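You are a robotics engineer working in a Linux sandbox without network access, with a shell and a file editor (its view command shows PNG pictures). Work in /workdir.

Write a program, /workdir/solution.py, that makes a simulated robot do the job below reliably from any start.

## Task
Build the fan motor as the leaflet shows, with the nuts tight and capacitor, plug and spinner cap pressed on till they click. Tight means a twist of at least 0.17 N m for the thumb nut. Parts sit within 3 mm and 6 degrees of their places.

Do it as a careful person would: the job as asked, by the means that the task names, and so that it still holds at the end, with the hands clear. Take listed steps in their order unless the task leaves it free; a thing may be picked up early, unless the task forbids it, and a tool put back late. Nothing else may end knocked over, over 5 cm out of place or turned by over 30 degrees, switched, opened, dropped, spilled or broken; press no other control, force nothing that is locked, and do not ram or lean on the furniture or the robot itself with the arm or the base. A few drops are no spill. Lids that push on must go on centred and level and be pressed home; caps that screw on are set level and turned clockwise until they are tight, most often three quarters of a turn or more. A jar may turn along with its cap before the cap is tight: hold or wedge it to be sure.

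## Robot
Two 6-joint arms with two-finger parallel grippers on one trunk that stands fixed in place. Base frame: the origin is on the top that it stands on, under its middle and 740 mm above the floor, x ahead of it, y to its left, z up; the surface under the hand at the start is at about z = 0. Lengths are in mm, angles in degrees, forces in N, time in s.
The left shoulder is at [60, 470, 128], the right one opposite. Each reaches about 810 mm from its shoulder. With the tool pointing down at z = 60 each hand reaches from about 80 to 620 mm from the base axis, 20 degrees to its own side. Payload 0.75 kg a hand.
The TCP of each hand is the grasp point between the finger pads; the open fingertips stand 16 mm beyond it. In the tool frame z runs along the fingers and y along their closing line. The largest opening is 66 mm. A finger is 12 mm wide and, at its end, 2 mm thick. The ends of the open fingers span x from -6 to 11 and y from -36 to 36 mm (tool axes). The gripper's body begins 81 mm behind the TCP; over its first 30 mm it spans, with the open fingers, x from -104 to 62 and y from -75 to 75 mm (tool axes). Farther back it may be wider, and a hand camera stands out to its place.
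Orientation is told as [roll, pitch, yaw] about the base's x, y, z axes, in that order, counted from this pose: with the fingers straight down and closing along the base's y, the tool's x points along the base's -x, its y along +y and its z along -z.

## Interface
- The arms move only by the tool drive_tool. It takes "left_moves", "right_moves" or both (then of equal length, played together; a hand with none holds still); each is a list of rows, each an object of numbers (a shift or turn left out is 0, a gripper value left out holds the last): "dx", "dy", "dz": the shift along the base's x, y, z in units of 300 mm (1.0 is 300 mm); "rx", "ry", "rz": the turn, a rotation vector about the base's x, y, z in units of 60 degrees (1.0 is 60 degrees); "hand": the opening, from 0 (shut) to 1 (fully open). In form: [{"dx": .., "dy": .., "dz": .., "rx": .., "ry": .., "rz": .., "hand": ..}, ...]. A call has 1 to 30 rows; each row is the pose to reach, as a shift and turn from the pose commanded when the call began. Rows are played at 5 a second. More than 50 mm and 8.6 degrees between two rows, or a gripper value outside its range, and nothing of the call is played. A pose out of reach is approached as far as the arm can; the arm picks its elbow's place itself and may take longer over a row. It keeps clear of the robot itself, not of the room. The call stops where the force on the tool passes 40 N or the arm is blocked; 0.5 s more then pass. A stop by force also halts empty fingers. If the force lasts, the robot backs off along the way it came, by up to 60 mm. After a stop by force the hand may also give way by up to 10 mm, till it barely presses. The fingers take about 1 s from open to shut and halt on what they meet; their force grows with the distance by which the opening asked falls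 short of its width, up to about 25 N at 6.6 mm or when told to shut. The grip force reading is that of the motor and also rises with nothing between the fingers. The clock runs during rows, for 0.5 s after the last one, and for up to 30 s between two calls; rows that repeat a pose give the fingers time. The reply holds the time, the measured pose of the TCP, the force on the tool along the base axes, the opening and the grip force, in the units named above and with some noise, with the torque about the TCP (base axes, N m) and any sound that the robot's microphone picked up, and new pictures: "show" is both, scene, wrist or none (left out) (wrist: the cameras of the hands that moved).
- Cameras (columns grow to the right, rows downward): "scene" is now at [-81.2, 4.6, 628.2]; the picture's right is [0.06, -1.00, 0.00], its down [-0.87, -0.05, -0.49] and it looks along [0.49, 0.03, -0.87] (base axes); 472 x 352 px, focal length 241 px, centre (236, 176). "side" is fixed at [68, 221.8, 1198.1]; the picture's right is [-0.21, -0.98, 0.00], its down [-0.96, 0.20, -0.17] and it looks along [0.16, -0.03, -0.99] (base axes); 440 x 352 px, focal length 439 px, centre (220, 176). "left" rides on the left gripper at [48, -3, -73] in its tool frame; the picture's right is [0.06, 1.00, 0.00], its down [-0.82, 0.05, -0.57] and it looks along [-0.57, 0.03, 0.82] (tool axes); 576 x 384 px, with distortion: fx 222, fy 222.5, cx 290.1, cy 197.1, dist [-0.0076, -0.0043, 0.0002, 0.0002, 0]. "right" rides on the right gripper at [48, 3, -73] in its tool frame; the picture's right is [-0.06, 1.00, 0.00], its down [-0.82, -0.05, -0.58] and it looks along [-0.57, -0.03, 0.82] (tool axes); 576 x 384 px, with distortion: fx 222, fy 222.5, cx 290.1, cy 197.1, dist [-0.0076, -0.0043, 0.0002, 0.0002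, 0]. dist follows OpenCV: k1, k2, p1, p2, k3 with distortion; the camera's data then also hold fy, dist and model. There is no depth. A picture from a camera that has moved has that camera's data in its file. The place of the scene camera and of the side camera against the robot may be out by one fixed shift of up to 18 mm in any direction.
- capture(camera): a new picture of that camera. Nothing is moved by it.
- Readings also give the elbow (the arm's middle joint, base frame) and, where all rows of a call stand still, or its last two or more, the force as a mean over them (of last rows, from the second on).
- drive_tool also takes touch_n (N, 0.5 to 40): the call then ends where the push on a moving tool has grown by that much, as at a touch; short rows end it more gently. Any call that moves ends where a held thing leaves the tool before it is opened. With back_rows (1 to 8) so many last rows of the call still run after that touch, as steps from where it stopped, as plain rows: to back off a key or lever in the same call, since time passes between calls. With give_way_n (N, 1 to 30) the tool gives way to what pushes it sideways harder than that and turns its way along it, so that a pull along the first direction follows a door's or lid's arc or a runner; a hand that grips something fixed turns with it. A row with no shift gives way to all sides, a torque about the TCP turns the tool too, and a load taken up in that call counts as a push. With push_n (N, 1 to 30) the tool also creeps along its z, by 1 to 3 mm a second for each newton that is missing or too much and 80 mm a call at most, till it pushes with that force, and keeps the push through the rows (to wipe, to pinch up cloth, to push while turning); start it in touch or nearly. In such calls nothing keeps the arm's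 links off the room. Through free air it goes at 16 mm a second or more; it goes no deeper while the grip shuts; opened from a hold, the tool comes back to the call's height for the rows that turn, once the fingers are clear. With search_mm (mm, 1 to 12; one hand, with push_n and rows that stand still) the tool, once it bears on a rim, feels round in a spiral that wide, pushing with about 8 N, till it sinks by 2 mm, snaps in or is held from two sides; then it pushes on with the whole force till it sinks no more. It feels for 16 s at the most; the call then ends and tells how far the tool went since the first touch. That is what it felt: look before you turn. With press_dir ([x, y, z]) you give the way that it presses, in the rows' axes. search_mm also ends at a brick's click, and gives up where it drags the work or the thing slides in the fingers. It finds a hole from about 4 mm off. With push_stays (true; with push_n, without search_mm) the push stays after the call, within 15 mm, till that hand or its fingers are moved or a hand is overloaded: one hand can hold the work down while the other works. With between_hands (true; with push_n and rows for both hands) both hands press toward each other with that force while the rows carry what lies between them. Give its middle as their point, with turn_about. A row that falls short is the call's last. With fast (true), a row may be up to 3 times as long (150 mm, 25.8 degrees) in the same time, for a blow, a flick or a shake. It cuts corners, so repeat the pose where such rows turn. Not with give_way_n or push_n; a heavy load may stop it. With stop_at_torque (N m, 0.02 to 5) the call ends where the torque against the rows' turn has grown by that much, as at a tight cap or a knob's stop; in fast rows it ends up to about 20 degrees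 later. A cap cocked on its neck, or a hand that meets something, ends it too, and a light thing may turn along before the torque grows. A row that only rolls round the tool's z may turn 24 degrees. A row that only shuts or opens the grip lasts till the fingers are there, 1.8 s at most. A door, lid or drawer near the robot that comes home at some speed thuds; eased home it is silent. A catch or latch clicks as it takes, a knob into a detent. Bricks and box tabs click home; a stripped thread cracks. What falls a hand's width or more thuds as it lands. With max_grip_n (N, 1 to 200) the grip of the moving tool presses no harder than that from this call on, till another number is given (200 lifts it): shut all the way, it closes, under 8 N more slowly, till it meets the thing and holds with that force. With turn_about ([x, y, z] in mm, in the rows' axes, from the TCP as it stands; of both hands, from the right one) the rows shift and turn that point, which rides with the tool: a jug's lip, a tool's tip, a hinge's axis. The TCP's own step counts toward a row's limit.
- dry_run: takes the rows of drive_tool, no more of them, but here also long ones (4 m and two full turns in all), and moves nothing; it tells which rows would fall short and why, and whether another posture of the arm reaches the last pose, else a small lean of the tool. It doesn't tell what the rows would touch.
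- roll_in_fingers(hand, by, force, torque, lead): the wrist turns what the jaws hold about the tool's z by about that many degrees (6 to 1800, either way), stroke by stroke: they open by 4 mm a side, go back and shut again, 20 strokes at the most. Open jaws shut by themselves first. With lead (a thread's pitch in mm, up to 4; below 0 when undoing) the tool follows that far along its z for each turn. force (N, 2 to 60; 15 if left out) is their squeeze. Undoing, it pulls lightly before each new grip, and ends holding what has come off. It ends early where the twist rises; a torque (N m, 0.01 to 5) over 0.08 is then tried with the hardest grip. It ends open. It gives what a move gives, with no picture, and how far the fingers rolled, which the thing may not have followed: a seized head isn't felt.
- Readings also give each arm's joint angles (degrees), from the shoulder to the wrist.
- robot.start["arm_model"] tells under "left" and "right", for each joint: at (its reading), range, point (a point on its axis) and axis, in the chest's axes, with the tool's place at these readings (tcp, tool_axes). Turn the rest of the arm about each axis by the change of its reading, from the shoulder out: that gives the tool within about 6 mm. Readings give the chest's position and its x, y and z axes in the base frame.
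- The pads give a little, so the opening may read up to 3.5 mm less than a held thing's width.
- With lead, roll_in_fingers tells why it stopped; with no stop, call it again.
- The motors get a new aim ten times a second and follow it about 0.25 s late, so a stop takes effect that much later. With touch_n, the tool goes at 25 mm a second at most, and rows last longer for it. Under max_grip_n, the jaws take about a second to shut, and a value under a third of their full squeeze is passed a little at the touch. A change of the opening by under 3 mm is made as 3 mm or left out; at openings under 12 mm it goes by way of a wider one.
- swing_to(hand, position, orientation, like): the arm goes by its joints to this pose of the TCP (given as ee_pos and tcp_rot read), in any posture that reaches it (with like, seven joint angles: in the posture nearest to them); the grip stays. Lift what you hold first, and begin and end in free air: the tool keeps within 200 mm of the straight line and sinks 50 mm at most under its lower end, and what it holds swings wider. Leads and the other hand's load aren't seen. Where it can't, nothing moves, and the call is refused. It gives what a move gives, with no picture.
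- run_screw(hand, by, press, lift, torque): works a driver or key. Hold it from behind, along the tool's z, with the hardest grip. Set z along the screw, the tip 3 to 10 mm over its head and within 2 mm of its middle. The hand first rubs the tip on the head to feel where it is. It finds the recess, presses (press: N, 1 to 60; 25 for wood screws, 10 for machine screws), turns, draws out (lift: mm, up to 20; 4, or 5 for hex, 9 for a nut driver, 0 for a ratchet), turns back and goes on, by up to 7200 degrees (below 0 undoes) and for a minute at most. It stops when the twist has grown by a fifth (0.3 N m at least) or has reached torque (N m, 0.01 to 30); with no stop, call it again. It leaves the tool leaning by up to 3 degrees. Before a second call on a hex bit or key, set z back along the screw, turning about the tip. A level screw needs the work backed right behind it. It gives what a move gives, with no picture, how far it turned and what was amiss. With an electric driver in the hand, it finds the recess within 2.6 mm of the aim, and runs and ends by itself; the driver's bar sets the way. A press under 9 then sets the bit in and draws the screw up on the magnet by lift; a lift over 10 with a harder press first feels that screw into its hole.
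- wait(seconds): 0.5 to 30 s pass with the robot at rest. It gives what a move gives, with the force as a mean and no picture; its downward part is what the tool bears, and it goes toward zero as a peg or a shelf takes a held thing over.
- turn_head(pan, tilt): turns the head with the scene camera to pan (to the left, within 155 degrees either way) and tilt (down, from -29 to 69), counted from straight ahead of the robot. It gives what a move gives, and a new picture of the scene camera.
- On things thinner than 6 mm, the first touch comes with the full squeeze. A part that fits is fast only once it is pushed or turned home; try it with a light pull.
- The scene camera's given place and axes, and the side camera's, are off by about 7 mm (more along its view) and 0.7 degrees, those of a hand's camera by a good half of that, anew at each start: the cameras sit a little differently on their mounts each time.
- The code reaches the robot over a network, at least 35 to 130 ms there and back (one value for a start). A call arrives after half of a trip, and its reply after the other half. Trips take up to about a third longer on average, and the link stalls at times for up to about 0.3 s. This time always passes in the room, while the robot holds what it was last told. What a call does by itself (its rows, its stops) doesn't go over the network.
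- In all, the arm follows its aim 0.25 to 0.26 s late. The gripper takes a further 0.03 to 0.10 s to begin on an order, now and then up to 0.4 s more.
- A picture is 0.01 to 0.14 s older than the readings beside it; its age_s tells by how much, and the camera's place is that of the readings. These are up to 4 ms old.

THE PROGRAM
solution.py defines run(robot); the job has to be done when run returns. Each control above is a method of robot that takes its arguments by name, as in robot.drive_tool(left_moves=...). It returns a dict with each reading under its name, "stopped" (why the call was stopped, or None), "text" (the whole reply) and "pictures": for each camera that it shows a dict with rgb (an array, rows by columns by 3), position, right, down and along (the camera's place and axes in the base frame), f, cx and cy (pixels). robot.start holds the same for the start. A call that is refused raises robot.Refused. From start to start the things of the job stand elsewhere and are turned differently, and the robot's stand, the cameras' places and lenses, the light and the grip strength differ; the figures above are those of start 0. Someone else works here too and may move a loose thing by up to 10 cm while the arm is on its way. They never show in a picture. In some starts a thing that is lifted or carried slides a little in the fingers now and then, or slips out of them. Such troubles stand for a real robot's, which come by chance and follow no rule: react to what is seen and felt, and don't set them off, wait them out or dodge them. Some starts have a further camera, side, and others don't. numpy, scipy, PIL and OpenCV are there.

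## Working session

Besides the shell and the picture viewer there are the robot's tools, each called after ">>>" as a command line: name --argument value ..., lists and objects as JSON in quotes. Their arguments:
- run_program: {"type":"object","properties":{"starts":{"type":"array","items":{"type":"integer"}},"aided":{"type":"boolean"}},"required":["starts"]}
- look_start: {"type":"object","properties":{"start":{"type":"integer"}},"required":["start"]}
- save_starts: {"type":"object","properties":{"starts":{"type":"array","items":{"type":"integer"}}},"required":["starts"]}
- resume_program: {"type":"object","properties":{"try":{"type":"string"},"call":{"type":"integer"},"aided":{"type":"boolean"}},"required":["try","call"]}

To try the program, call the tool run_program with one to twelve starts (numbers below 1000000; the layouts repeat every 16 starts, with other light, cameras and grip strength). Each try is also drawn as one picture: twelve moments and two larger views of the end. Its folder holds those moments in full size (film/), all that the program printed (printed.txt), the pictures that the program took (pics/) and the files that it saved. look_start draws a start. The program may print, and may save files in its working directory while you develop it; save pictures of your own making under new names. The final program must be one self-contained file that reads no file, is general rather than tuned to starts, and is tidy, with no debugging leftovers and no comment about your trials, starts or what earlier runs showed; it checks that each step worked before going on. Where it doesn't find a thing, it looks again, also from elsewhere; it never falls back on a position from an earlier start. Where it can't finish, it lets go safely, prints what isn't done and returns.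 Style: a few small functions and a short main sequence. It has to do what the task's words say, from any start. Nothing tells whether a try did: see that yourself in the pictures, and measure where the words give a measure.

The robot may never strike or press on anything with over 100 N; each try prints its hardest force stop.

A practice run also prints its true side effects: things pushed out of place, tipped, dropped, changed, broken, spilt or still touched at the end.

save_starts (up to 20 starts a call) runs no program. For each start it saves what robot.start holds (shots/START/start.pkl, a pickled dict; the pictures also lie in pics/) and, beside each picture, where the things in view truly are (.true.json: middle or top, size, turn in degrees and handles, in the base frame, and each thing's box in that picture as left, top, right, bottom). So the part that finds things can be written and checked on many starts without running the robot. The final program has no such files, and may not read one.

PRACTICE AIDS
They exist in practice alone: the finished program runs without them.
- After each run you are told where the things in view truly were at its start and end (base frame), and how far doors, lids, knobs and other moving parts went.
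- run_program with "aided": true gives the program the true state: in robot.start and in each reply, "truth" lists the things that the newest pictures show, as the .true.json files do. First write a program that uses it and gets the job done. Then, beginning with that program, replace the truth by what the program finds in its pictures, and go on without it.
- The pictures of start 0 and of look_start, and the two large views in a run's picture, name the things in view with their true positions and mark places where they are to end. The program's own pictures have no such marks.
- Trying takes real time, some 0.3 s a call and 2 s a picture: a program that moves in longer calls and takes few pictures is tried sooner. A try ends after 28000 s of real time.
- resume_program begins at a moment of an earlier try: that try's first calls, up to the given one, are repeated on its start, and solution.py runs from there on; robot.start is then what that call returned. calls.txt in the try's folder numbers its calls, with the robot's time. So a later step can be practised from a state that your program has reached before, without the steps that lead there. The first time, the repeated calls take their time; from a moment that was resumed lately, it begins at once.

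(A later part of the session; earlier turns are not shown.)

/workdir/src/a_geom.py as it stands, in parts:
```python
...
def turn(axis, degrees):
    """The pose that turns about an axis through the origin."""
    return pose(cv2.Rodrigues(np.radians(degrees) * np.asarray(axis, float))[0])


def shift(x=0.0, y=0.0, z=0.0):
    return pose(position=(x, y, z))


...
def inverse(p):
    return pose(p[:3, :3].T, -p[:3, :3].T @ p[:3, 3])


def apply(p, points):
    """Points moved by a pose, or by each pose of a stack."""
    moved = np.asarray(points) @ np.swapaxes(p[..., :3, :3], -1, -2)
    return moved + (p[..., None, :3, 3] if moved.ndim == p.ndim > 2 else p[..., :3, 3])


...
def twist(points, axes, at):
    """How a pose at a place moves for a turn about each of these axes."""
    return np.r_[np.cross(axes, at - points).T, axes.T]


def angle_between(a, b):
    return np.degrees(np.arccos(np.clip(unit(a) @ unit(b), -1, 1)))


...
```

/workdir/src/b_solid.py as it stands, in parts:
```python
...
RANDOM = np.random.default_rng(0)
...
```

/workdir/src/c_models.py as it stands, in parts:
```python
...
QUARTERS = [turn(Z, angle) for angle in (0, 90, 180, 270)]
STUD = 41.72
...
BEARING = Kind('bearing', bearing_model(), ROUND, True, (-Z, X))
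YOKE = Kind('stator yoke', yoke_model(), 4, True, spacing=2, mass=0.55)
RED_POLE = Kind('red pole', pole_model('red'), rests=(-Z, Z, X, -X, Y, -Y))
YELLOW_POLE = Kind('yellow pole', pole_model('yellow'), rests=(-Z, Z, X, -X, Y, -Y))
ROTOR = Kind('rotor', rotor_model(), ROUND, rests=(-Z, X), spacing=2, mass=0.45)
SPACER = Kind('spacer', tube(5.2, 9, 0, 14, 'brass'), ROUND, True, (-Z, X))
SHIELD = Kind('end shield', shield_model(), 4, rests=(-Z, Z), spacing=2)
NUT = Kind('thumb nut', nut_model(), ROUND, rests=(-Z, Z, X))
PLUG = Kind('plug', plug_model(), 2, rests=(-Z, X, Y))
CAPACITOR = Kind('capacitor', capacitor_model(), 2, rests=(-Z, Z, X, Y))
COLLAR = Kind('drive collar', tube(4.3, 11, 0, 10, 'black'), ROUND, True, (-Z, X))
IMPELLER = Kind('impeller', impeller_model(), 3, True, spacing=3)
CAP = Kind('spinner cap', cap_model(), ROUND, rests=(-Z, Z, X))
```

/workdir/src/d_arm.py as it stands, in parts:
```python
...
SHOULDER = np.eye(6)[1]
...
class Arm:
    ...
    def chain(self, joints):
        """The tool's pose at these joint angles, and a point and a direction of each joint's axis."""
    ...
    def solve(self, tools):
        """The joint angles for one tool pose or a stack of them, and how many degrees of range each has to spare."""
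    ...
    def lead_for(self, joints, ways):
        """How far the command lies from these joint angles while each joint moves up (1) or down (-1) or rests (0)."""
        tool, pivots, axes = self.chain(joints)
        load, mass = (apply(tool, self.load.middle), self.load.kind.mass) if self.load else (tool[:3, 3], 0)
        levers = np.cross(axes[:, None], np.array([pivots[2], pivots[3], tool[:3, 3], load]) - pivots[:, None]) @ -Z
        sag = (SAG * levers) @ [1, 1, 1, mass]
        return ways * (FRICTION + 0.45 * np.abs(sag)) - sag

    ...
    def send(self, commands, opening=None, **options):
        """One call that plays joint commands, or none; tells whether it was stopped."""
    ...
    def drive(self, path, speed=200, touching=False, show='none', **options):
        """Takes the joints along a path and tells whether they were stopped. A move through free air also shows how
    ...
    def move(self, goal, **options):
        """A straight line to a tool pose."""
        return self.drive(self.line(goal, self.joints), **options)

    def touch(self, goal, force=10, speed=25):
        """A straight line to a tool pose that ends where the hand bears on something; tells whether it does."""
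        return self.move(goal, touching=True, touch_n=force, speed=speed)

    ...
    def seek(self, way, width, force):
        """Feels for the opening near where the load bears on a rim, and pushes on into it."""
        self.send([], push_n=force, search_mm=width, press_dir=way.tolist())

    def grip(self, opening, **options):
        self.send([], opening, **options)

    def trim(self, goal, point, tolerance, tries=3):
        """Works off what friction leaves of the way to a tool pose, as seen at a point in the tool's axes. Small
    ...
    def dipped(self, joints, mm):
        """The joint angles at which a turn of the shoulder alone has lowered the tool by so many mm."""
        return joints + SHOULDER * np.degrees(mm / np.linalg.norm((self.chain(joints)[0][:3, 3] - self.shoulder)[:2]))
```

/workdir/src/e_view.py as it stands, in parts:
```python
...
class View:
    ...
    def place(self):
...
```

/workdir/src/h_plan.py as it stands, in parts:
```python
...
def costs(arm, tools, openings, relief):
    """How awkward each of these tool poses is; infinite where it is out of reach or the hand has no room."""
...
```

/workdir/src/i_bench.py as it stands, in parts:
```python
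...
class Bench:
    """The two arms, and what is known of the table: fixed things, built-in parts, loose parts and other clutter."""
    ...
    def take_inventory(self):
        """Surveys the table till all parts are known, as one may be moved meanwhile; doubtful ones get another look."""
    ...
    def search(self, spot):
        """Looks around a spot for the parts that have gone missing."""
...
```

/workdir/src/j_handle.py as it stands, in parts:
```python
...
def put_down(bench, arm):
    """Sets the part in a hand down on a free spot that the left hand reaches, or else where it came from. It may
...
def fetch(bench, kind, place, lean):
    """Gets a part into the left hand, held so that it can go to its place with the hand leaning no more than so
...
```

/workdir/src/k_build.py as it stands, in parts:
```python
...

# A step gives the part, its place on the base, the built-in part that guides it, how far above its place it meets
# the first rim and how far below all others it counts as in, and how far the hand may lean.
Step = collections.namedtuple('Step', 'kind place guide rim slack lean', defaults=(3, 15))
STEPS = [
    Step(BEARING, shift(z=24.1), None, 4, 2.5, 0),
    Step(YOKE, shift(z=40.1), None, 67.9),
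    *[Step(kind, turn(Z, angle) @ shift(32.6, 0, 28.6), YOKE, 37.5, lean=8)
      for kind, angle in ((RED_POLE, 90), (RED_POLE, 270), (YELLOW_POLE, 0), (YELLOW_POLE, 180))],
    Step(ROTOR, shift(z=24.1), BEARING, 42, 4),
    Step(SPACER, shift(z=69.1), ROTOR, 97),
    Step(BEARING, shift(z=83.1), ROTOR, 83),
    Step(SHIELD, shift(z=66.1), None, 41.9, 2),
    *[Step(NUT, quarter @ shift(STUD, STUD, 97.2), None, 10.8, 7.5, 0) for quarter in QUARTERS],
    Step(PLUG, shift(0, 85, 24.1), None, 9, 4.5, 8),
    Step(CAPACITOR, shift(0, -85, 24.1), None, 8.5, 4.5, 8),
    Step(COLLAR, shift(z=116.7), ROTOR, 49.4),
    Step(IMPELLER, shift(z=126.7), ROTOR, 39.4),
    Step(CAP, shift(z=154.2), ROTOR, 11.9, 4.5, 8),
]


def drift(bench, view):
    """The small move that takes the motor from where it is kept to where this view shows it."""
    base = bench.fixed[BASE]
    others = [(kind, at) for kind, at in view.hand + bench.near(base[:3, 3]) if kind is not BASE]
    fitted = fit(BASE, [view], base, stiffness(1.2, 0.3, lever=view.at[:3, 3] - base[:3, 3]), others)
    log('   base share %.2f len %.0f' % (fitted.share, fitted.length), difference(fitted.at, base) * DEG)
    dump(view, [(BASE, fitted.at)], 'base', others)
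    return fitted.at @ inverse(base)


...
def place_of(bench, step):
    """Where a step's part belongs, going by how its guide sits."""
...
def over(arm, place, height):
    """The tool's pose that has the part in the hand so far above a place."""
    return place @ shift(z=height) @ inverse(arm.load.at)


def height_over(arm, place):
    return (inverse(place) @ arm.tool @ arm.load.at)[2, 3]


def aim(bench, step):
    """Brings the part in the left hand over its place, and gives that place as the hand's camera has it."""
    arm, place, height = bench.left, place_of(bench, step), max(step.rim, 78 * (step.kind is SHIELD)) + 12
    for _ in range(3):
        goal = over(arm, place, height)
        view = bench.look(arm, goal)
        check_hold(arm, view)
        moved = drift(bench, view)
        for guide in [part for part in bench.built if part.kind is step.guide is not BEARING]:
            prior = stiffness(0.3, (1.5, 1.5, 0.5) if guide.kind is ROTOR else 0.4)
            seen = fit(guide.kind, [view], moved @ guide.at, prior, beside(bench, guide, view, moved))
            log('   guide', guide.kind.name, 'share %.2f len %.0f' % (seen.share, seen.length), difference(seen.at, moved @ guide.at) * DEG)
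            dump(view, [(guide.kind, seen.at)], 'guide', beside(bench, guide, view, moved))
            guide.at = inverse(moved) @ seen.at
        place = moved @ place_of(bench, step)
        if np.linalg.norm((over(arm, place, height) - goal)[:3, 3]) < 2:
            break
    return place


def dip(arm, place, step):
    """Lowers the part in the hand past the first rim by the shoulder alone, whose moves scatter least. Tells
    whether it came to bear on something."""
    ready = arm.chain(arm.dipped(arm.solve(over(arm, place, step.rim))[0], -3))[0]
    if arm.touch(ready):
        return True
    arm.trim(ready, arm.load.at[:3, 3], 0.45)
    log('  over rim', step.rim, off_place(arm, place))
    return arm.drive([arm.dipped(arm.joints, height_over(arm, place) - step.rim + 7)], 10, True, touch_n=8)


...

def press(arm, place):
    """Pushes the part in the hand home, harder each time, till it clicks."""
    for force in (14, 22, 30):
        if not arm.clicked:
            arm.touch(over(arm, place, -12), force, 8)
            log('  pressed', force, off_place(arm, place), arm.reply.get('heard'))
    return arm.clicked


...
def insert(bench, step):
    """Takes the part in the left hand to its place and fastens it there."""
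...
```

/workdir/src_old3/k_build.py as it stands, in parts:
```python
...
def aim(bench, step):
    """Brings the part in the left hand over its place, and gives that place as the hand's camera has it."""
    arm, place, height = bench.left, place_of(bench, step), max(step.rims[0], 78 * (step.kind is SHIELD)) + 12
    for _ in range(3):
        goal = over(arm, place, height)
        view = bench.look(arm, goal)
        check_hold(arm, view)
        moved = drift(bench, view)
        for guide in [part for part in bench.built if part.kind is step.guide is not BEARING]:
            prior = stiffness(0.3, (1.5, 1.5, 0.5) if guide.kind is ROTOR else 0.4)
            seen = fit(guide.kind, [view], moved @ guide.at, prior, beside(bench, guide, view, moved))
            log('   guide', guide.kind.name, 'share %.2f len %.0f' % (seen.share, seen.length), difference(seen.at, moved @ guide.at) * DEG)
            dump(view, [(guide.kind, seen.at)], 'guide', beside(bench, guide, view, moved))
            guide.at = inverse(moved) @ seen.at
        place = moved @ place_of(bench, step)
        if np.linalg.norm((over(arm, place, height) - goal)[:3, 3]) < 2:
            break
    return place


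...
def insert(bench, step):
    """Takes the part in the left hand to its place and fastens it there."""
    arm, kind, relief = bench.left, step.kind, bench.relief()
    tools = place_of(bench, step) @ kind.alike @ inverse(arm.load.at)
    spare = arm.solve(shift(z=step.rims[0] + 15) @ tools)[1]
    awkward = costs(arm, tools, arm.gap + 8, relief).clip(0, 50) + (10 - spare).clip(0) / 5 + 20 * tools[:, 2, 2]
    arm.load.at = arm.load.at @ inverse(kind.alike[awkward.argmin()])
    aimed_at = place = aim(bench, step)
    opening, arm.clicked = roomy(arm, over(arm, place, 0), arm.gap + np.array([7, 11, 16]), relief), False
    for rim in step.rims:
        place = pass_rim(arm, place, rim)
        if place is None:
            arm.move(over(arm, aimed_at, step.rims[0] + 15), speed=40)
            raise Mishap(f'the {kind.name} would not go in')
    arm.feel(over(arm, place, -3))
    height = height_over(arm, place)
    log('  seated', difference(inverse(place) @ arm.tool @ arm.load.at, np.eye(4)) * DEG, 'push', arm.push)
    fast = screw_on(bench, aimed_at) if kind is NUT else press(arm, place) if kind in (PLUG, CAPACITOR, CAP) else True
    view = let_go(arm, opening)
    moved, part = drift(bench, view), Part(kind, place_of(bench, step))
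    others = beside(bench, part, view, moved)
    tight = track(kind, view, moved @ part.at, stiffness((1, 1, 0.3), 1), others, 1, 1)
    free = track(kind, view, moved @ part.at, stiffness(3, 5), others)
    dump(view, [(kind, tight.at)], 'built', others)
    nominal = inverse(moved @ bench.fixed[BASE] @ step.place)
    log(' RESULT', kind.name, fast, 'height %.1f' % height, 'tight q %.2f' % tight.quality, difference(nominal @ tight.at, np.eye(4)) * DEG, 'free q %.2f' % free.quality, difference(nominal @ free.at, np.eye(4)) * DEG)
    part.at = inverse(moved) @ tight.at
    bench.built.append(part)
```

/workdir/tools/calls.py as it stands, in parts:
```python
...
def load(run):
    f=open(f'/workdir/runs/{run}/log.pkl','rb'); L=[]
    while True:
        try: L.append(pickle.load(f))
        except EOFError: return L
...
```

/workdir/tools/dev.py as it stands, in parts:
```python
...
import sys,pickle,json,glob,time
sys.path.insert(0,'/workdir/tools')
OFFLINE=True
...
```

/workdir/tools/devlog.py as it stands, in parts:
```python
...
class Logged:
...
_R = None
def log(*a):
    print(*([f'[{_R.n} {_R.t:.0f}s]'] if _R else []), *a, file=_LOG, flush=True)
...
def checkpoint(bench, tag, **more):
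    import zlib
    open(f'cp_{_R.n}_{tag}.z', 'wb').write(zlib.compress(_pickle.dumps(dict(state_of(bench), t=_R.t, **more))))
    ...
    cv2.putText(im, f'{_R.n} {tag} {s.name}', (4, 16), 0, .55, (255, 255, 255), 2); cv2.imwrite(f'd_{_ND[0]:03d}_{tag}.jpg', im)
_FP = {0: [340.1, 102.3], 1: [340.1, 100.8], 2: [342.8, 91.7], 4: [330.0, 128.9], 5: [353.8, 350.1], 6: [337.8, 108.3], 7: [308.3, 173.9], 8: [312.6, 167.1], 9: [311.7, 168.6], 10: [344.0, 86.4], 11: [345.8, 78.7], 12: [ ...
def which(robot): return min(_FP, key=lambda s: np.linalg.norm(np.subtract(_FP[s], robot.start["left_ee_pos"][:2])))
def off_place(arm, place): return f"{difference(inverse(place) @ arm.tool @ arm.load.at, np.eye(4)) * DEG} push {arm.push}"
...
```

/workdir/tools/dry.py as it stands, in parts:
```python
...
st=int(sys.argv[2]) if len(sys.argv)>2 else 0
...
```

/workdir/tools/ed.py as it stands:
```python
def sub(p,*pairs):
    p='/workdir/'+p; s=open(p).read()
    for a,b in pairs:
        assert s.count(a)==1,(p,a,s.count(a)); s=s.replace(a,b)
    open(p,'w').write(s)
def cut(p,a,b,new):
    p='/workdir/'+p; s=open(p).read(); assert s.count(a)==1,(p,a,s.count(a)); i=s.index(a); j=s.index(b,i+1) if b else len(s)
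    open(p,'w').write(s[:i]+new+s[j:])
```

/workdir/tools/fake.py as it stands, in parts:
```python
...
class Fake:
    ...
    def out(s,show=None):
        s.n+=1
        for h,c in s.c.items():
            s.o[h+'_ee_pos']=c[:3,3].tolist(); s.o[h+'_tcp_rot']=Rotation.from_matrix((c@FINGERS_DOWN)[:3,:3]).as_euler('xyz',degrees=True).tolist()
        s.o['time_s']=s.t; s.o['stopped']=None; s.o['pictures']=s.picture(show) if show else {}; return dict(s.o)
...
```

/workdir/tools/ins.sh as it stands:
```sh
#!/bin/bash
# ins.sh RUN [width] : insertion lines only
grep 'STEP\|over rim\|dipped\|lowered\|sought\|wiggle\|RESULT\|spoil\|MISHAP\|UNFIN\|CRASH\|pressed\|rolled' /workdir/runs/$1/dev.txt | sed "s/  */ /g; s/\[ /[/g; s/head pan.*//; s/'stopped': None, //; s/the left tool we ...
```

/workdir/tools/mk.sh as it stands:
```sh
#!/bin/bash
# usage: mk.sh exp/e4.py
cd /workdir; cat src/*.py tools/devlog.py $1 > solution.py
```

```bash
cd /workdir; python3 - <<'EOF'
import sys; sys.path.insert(0,'/workdir/tools')
from ed import *
sub('src/d_arm.py',("    def grip(self, opening",'''    def circle(self, point, centre, radii, depth, **options):
        """Leads a point of the tool round a centre at these radii, by the wrist alone, which rocks a little too. The
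        shoulder meanwhile bears down by so many mm."""
        tool, pivots, axes = self.chain(self.joints)
        here, angles = apply(tool, point), RANDOM.uniform(0, 7) + np.arange(len(radii)) * np.pi / 5
        offsets = np.c_[(centre - here)[:2] + radii[:, None] * np.c_[np.cos(angles), np.sin(angles)], radii * np.sin(1.7 * angles) / 130]
        turns = np.degrees(np.linalg.solve(twist(pivots, axes, here)[[0, 1, 5], 3:], offsets.T)).T
        self.send(self.dipped(self.joints, depth) + self.lead_for(self.joints, SHOULDER) + turns @ np.eye(6)[3:], **options)

    def grip(self, opening'''))
cut('src/k_build.py','def dip(','def press(','''def dip(arm, place, rim):
    """Lowers the part in the hand past a rim by the shoulder alone, whose moves scatter least. Tells whether it came
    to bear on something."""
    ready = arm.chain(arm.dipped(arm.solve(over(arm, place, rim))[0], -3))[0]
    if arm.touch(ready):
        return True
    arm.trim(ready, arm.load.at[:3, 3], 0.45)
    log('  over rim', rim, off_place(arm, place))
    return arm.drive([arm.dipped(arm.joints, height_over(arm, place) - rim + 7)], 10, True, touch_n=8)


def wiggle(arm, place):
    """Feels for the way in where the part in the hand bears on a rim; tells whether it sank."""
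    start = height_over(arm, place)
    for radii in ((1.5, 4.5), (3, 6)):
        arm.circle(arm.load.at[:3, 3], apply(place, start * Z), np.r_[np.linspace(*radii, 28), 0, 0], 0, push_n=5, press_dir=(-place[:3, 2]).tolist())
        log('  wiggled', off_place(arm, place))
        if height_over(arm, place) < start - 2:
            return True
    return False


def lower(arm, place, step):
    """Lowers the part in the hand into its place; tells whether it got there."""
    for rim in step.rims:
        if height_over(arm, place) > rim + 2 and dip(arm, place, rim) and height_over(arm, place) > step.slack:
            log('  dipped', off_place(arm, place))
            if not wiggle(arm, place):
                return False
    for _ in range(3):
        aside = (inverse(place) @ arm.tool @ arm.load.at)[:2, 3]
        arm.touch(over(arm, place @ shift(*aside * 0.6), -8))
        log('  lowered', off_place(arm, place))
        if height_over(arm, place) < step.slack or arm.clicked:
            return True
        if not wiggle(arm, place):
            break
    return False


''')
cut('src/k_build.py','# A step gives','def drift(','''# A step gives the part, its place on the base, the built-in part that guides it, how far above its place it meets
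# rims, below what height it counts as in, and how far the hand may lean.
Step = collections.namedtuple('Step', 'kind place guide rims slack lean', defaults=(3, 15))
STEPS = [
    Step(BEARING, shift(z=24.1), None, [4], 2, 0),
    Step(YOKE, shift(z=40.1), None, [67.9]),
    *[Step(kind, turn(Z, angle) @ shift(32.6, 0, 28.6), YOKE, [37.5, 26.1], lean=8)
      for kind, angle in ((RED_POLE, 90), (RED_POLE, 270), (YELLOW_POLE, 0), (YELLOW_POLE, 180))],
    Step(ROTOR, shift(z=24.1), BEARING, [42, 9], 4),
    Step(SPACER, shift(z=69.1), ROTOR, [97]),
    Step(BEARING, shift(z=83.1), ROTOR, [83]),
    Step(SHIELD, shift(z=66.1), None, [41.9], 2),
    *[Step(NUT, quarter @ shift(STUD, STUD, 97.2), None, [10.8], 7.5, 0) for quarter in QUARTERS],
    Step(PLUG, shift(0, 85, 24.1), None, [9], 4.5, 8),
    Step(CAPACITOR, shift(0, -85, 24.1), None, [8.5], 4.5, 8),
    Step(COLLAR, shift(z=116.7), ROTOR, [49.4]),
    Step(IMPELLER, shift(z=126.7), ROTOR, [39.4]),
    Step(CAP, shift(z=154.2), ROTOR, [11.9], 4.5, 8),
]


''')
s=open('/workdir/src/k_build.py').read().replace('step.rim,','step.rims[0],').replace('step.rim +','step.rims[0] +'); open('/workdir/src/k_build.py','w').write(s)
EOF
grep -n 'step.rim' src/k_build.py | cut -c1-150
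cat > exp/e10.py <<'EOF'
NEEDED = [s.kind for s in STEPS]
def run(robot):
    r = Logged(robot); bench = Bench(r, NEEDED); t = _time.process_time()
    bench.take_inventory()
    for p in bench.loose: log(p.kind.name, p.middle, 'q %.2f' % p.quality, 'tilt %.0f' % angle_between(p.at[:3, 2], Z))
    checkpoint(bench, 'survey')
    order = PLAN[which(robot)]
    for n, count in order:
        step = STEPS[n]; log('STEP', n, step.kind.name, 'cpu %.0f' % (_time.process_time() - t)); spot = None
        for attempt in range(3):
            try:
                if spot is not None:
                    where, spot = spot, None; bench.search(where * [1, 1, 0])
                for arm in bench.arms:
                    if arm.load: put_down(bench, arm)
                fetch(bench, step.kind, place_of(bench, step), step.lean)
                todo, count = count, count // 2
                trials(bench, step, todo)
                insert(bench, step); checkpoint(bench, f's{n}'); break
            except Mishap as e: log('MISHAP', e); spot = e.spot
            except Unfinished as e:
                log('UNFINISHED', e); break
            except Exception:
                log('CRASH', _tb.format_exc()); return
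        if r.t > 1450: break
    print('calls', r.n, 'cpu %.0f' % (_time.process_time() - t))
_V = [0]
def trials(bench, step, count):
    arm, kind, relief = bench.left, step.kind, bench.relief()
    tools = place_of(bench, step) @ kind.alike @ inverse(arm.load.at)
    spare = arm.solve(shift(z=step.rims[0] + 15) @ tools)[1]
    awkward = costs(arm, tools, arm.gap + 8, relief).clip(0, 50) + (10 - spare).clip(0) / 5 + 20 * tools[:, 2, 2]
    arm.load.at = arm.load.at @ inverse(kind.alike[awkward.argmin()])
    for k in range(count):
        if _R.t > 1500: break
        true = aim(bench, step); a = RANDOM.uniform(0, 6.28); m = (2.0, 2.8, 3.4)[k % 3]; off = m * np.array([np.cos(a), np.sin(a)]); place = true @ shift(*off)
        rim = step.rims[-1]; st = lambda: '(%.1f %.1f|%.1f f%.0f)' % (*(inverse(true) @ arm.tool @ arm.load.at)[:3, 3] - rim * Z, arm.push)
        if len(step.rims) > 1 and dip(arm, true, step.rims[0]): log('  first rim', st()); wiggle(arm, true)
        touched = dip(arm, place, rim); out = [st()]; variant = '--'; t0 = _R.t
        if height_over(arm, place) > rim - 2.5:
            variant = ('S2', 'P3', 'P7', 'R3')[_V[0] % 4]; _V[0] += 1; start = height_over(arm, place); down = -place[:3, 2]
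            for radii in ((1.5, 4.5), (3, 6)):
                rr = np.r_[np.linspace(*radii, 28), 0, 0]; c = apply(place, start * Z)
                if variant == 'S2': arm.seek(down, 2, 6)
                elif variant[0] == 'P': arm.circle(arm.load.at[:3, 3], c, rr, 0, push_n=int(variant[1]), press_dir=down.tolist())
                else: arm.circle(arm.load.at[:3, 3], c, rr, 3)
                out.append(st())
                if height_over(arm, place) < start - 2 or variant == 'S2': break
        aside = (inverse(true) @ arm.tool @ arm.load.at)[:2, 3]
        if kind not in (PLUG, CAPACITOR, CAP) or height_over(arm, place) > rim - 4: arm.touch(over(arm, true @ shift(*aside), max(rim - 12, -5) if kind not in (PLUG, CAPACITOR, CAP) else rim - 6), 6, 12)
        log('TRIAL', kind.name.split()[-1], variant, 'off %.1f %.1f' % tuple(off), 'T' if touched else 'F', *out, '->', st(), 'click' * arm.clicked, '%.0fs' % (_R.t - t0))
        if arm.clicked: break
        arm.move(over(arm, true @ shift(*aside * 0.5), step.rims[0] + 10), speed=30)
PLAN = {1: ((0, 16), (6, 14), (7, 6)), 10: ((0, 16), (1, 0), (2, 14)), 6: ((0, 12), (6, 4), (16, 8), (17, 8), (18, 10)), 14: ((0, 4), (6, 8), (7, 0), (8, 8), (17, 8), (18, 8)),
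        0: ((1, 8), (2, 14), (4, 14)), 9: ((1, 4), (2, 16), (4, 14)), 4: ((14, 16), (15, 16), (0, 8)), 13: ((14, 16), (15, 16)), 8: ((1, 0), (9, 14), (10, 16)), 5: ((1, 4), (9, 10), (10, 16))}
EOF
sed -i 's/^def which(robot).*/def which(robot): return min(_FP, key=lambda s: np.linalg.norm(np.subtract(_FP[s], robot.start["left_ee_pos"][:2])))/' tools/devlog.py
sed -i "s/'STEP\\\\|over rim/'STEP\\\\|TRIAL\\\\|over rim/" tools/ins.sh
bash tools/mk.sh exp/e10.py; cp exp/e10.py /tmp/e10d.py; echo "
PLAN={k:((0,5),(1,1),(2,2),(14,2)) for k in range(16)}" >> /tmp/e10d.py; timeout 560 python3 tools/dry.py /tmp/e10d.py 1; grep 'STEP\|TRIAL\|MISHAP\|CRASH\|Error\|INVENT\|RESULT\|UNFIN' /tmp/dry1/dev.txt | cut -c1-170
```

```text
63:    arm, place, height = bench.left, place_of(bench, step), max(step.rims[0], 78 * (step.kind is SHIELD)) + 12
105:    for rim in step.rims:
146:    spare = arm.solve(shift(z=step.rims[0] + 15) @ tools)[1]
152:        arm.move(shift(z=step.rims[0] + 15 - height_over(arm, place)) @ arm.tool, speed=40)
calls 251 cpu 111
calls 251 pics 84 t 569.6999999999983
[64 247s] INVENTORY 19 missing []
[64 247s] STEP 0 bearing cpu 61
[86 287s] TRIAL bearing -- off -0.2 2.0 F (0.8 1.8|-9.9 f-0) -> (3.3 0.2|0.3 f-0)  1s
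[98 300s] TRIAL bearing S2 off 0.4 -2.8 F (0.3 -4.2|-1.8 f-0) (0.3 -4.2|-1.8 f-0) -> (-1.8 -0.2|-23.2 f-0)  3s
[109 312s] TRIAL bearing -- off -2.9 -1.8 F (-4.1 -3.2|-9.6 f-0) -> (-3.1 -5.5|0.6 f-0)  1s
[122 337s] TRIAL bearing P3 off 0.3 -2.0 F (-0.6 -3.9|-1.8 f-0) (0.7 -4.3|-3.7 f-0) (-1.3 0.2|-16.1 f-0) -> (-1.6 1.9|-9.0 f-0)  15s
[133 348s] TRIAL bearing -- off 1.2 2.5 F (-0.3 1.4|-9.7 f-0) -> (1.1 -0.5|0.5 f-0)  1s
[139 357s]  RESULT bearing True tight q -0.09 [ 1.39  0.19 -0.01  0.05 -0.16  0.01] free q 0.08 [3.9  0.69 5.14 1.09 4.27 0.6 ] 
[139 357s] STEP 1 stator yoke cpu 70
[148 371s] MISHAP the fingers missed the stator yoke
[158 393s] MISHAP the fingers missed the stator yoke
[176 428s] TRIAL yoke -- off 0.3 -2.0 F (1.2 -3.7|-5.1 f-0) -> (1.3 -4.6|4.4 f-0)  2s
[189 446s]  RESULT stator yoke True tight q 0.16 [ 0.52 -1.37 -0.31 -0.56 -3.12  0.5 ] free q 0.36 [  1.1   -7.58 -12.17  -7.89  -9.29  -6.33] 
[189 446s] STEP 2 red pole cpu 82
[198 461s] MISHAP the fingers missed the red pole
[208 481s] MISHAP the fingers missed the red pole
[219 501s] MISHAP the fingers missed the red pole
[219 501s] STEP 14 plug cpu 92
[228 517s] MISHAP the fingers missed the plug
[240 546s] MISHAP the fingers missed the plug
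[251 570s] MISHAP the fingers missed the plug
```

>>> save_starts --starts '[16,17,20,21,22,24,25,26,29,30]'

```text
shots/16: start.pkl, pics/000_scene.true.json, pics/000_right.true.json, pics/000_left.true.json, pics/000_side.true.json
shots/17: start.pkl, pics/000_scene.true.json, pics/000_right.true.json, pics/000_left.true.json, pics/000_side.true.json
shots/20: start.pkl, pics/000_scene.true.json, pics/000_right.true.json, pics/000_left.true.json, pics/000_side.true.json
shots/21: start.pkl, pics/000_scene.true.json, pics/000_right.true.json, pics/000_left.true.json, pics/000_side.true.json
shots/22: start.pkl, pics/000_scene.true.json, pics/000_right.true.json, pics/000_left.true.json, pics/000_side.true.json
shots/24: start.pkl, pics/000_scene.true.json, pics/000_right.true.json, pics/000_left.true.json, pics/000_side.true.json
shots/25: start.pkl, pics/000_scene.true.json, pics/000_right.true.json, pics/000_left.true.json, pics/000_side.true.json
shots/26: start.pkl, pics/000_scene.true.json, pics/000_right.true.json, pics/000_left.true.json, pics/000_side.true.json
shots/29: start.pkl, pics/000_scene.true.json, pics/000_right.true.json, pics/000_left.true.json, pics/000_side.true.json
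shots/30: start.pkl, pics/000_scene.true.json, pics/000_right.true.json, pics/000_left.true.json, pics/000_side.true.json
```

```bash
cd /workdir; grep -B4 'missed the red pole' /tmp/dry1/dev.txt | head -6 | cut -c1-200; sed -n 34,40p tools/fake.py; python3 - <<'EOF'
import pickle
for s in (0,16,1,17,4,20,5,21,14,30):
    d=pickle.load(open(f'/workdir/shots/{s}/start.pkl','rb')); print(s,d['left_ee_pos'],d['right_ee_pos'],list(d['pictures']))
EOF
```

```text
[194 456s]     trim off [ -2.39   1.19 -15.5 ] tilt [2.35 0.57 0.01] lead [ 0.25 -0.32 -0.35 -0.25 -0.02  0.33] push -0.1
[195 457s]     trim off [ 0.18 -2.51 14.78] tilt [-0.56 -1.54 -0.1 ] lead [ 0.25  0.41  0.09  0.01 -0.21  0.35] push -0.1
[196 458s]    at grip [ -3.46   0.63 -14.09   2.11   0.82   0.02] push -0.1
[196 458s]    gripped gap 35.2 (width 13.2) force 0.0
[198 461s] MISHAP the fingers missed the red pole
--
    def grip(s,h,gap):
        if gap<1 and h not in s.held:
            tip=apply(s.c[h],[3,0,13]); t=min(s.things[2:],key=lambda t:np.linalg.norm(apply(t[1],t[0].points)-tip,axis=1).min())
            q=apply(inverse(s.c[h])@t[1],t[0].points); q=q[(abs(q[:,0]-3)<15)&(abs(q[:,2]-8)<14)&(abs(q[:,1])<25)]
            if len(q): s.held[h]=(t,inverse(s.c[h])@t[1],np.ptp(q[:,1]))
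        elif gap>=1: s.held.pop(h,None)
        s.o[h+'_finger_gap']=s.held[h][2]-1 if h in s.held else gap
0 [340.1, 102.3, 258.5] [307.2, -176.4, 301.9] ['scene', 'right', 'left', 'side']
16 [342.1, 94.5, 258.2] [297.7, -192.3, 284.6] ['scene', 'right', 'left', 'side']
1 [340.1, 100.8, 258.1] [321.0, -149.9, 258.8] ['scene', 'right', 'left', 'side']
17 [270.8, 104.9, 286.3] [314.0, -164.5, 258.8] ['scene', 'right', 'left', 'side']
4 [330.0, 128.9, 258.2] [340.7, -97.6, 258.4] ['scene', 'right', 'left', 'side']
20 [322.2, 147.7, 259.0] [264.7, -118.9, 291.6] ['scene', 'right', 'left', 'side']
5 [353.8, 350.1, 303.2] [300.3, -469.8, 326.4] ['scene', 'right', 'left', 'side']
21 [300.5, 291.8, 331.7] [300.6, -469.5, 326.6] ['scene', 'right', 'left', 'side']
14 [396.1, 470.5, 256.2] [349.6, -435.3, 260.6] ['scene', 'right', 'left', 'side']
30 [289.6, 22.1, 260.3] [292.2, -299.7, 327.3] ['scene', 'right', 'left', 'side']
```

```bash
cd /workdir; python3 - <<'EOF'
import json,glob,numpy as np,pickle
def T(s):
    o={}
    for f in glob.glob(f'/workdir/shots/{s}/pics/*.true.json'):
        j=json.load(open(f))
        for t in (j if isinstance(j,list) else j.get('things',j.get('truth'))): o[(t['name'],tuple(t.get('centre',t.get('top'))))]=t.get('tilt',0)
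    return sorted(o.items())
for a,b in ((0,16),(1,17),(14,30)):
    for s in (a,b): print(s,' '.join(f"{n.split()[-1][:4]}{list(map(int,c))}{'/%d'%t if t else ''}".replace(' ','') for (n,c),t in T(s)))
print({s:pickle.load(open(f'/workdir/shots/{s}/start.pkl','rb'))['left_ee_pos'][:2] for s in (16,17,20,21,22,24,25,26,29,30)})
EOF
```

```text
0 spac[252,72,17] coll[480,-298,5] impe[407,558,13] shie[401,283,19] bear[335,-163,17] bear[415,72,5] pole[172,-84,26] pole[444,149,26] roto[487,-215,71] yoke[187,283,13] nut[138,135,8] nut[171,77,8] nut[203,134,8] nut[249,137,18] pole[159,16,26] pole[318,-324,26]
16 spac[252,72,17] coll[480,-298,5] impe[407,558,13] shie[401,283,19] bear[335,-163,17] bear[415,72,5] pole[172,-84,26] pole[444,149,26] roto[487,-215,71] yoke[187,283,13] nut[138,135,8] nut[171,77,8] nut[203,134,8] nut[249,137,18] pole[159,16,26] pole[318,-324,26]
1 spac[381,-109,19] coll[332,17,5] impe[341,508,13] shie[401,288,19] bear[407,155,10]/21 bear[453,52,5] pole[240,-20,38] pole[313,-189,38] roto[280,-322,71] yoke[159,297,13] nut[160,125,8] nut[163,-247,8] nut[186,-175,8] nut[463,-95,8] pole[162,-23,26] pole[450,-309,26]
17 spac[381,-109,19] coll[332,17,5] impe[341,508,13] shie[401,288,19] bear[407,155,10]/21 bear[453,52,5] pole[240,-20,38] pole[313,-189,38] roto[280,-322,71] yoke[159,297,13] nut[160,125,8] nut[163,-247,8] nut[186,-175,8] nut[463,-95,8] pole[162,-23,26] pole[450,-309,26]
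14 coll[392,-161,17] capa[303,-170,20]/90 impe[296,492,13] shie[486,333,19] bear[242,-313,12]/35 bear[255,20,5] pole[147,-104,14]/90 pole[203,-36,14]/90 roto[370,-376,71] yoke[181,287,13] nut[182,107,8] nut[196,-175,8] nut[203,-236,8] nut[318,-58,20] pole[402,-56,38] pole[522,-279,26]
30 spac[184,59,7] coll[392,-161,17] impe[296,492,13] shie[486,333,19] bear[242,-313,12]/35 bear[255,20,5] pole[147,-104,14]/90 pole[203,-36,14]/90 roto[370,-376,71] yoke[181,287,13] nut[182,107,8] nut[196,-175,8] nut[203,-236,8] nut[318,-58,20] pole[402,-56,38] pole[522,-279,26]
{16: [342.1, 94.5], 17: [270.8, 104.9], 20: [322.2, 147.7], 21: [300.5, 291.8], 22: [329.9, 129.5], 24: [302.6, 183.9], 25: [306.1, 178.6], 26: [327.2, 137.7], 29: [340.7, 99.3], 30: [289.6, 22.1]}
```

```bash
cd /workdir; python3 - <<'EOF'
import sys; sys.path.insert(0,'/workdir/tools')
from ed import *
sub('tools/devlog.py',("15: [339.5, 245.5]}","15: [339.5, 245.5], 16: [342.1, 94.5], 17: [270.8, 104.9], 20: [322.2, 147.7], 21: [300.5, 291.8], 22: [329.9, 129.5], 24: [302.6, 183.9], 25: [306.1, 178.6], 26: [327.2, 137.7], 29: [340.7, 99.3], 30: [289.6, 22.1]}"),
('robot.start["left_ee_pos"][:2])))','robot.start["left_ee_pos"][:2]))) % 16'))
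EOF
bash tools/mk.sh exp/e10.py; python3 -c "import solution"; pgrep -af tools/ | head
```

```text
(no output)
```

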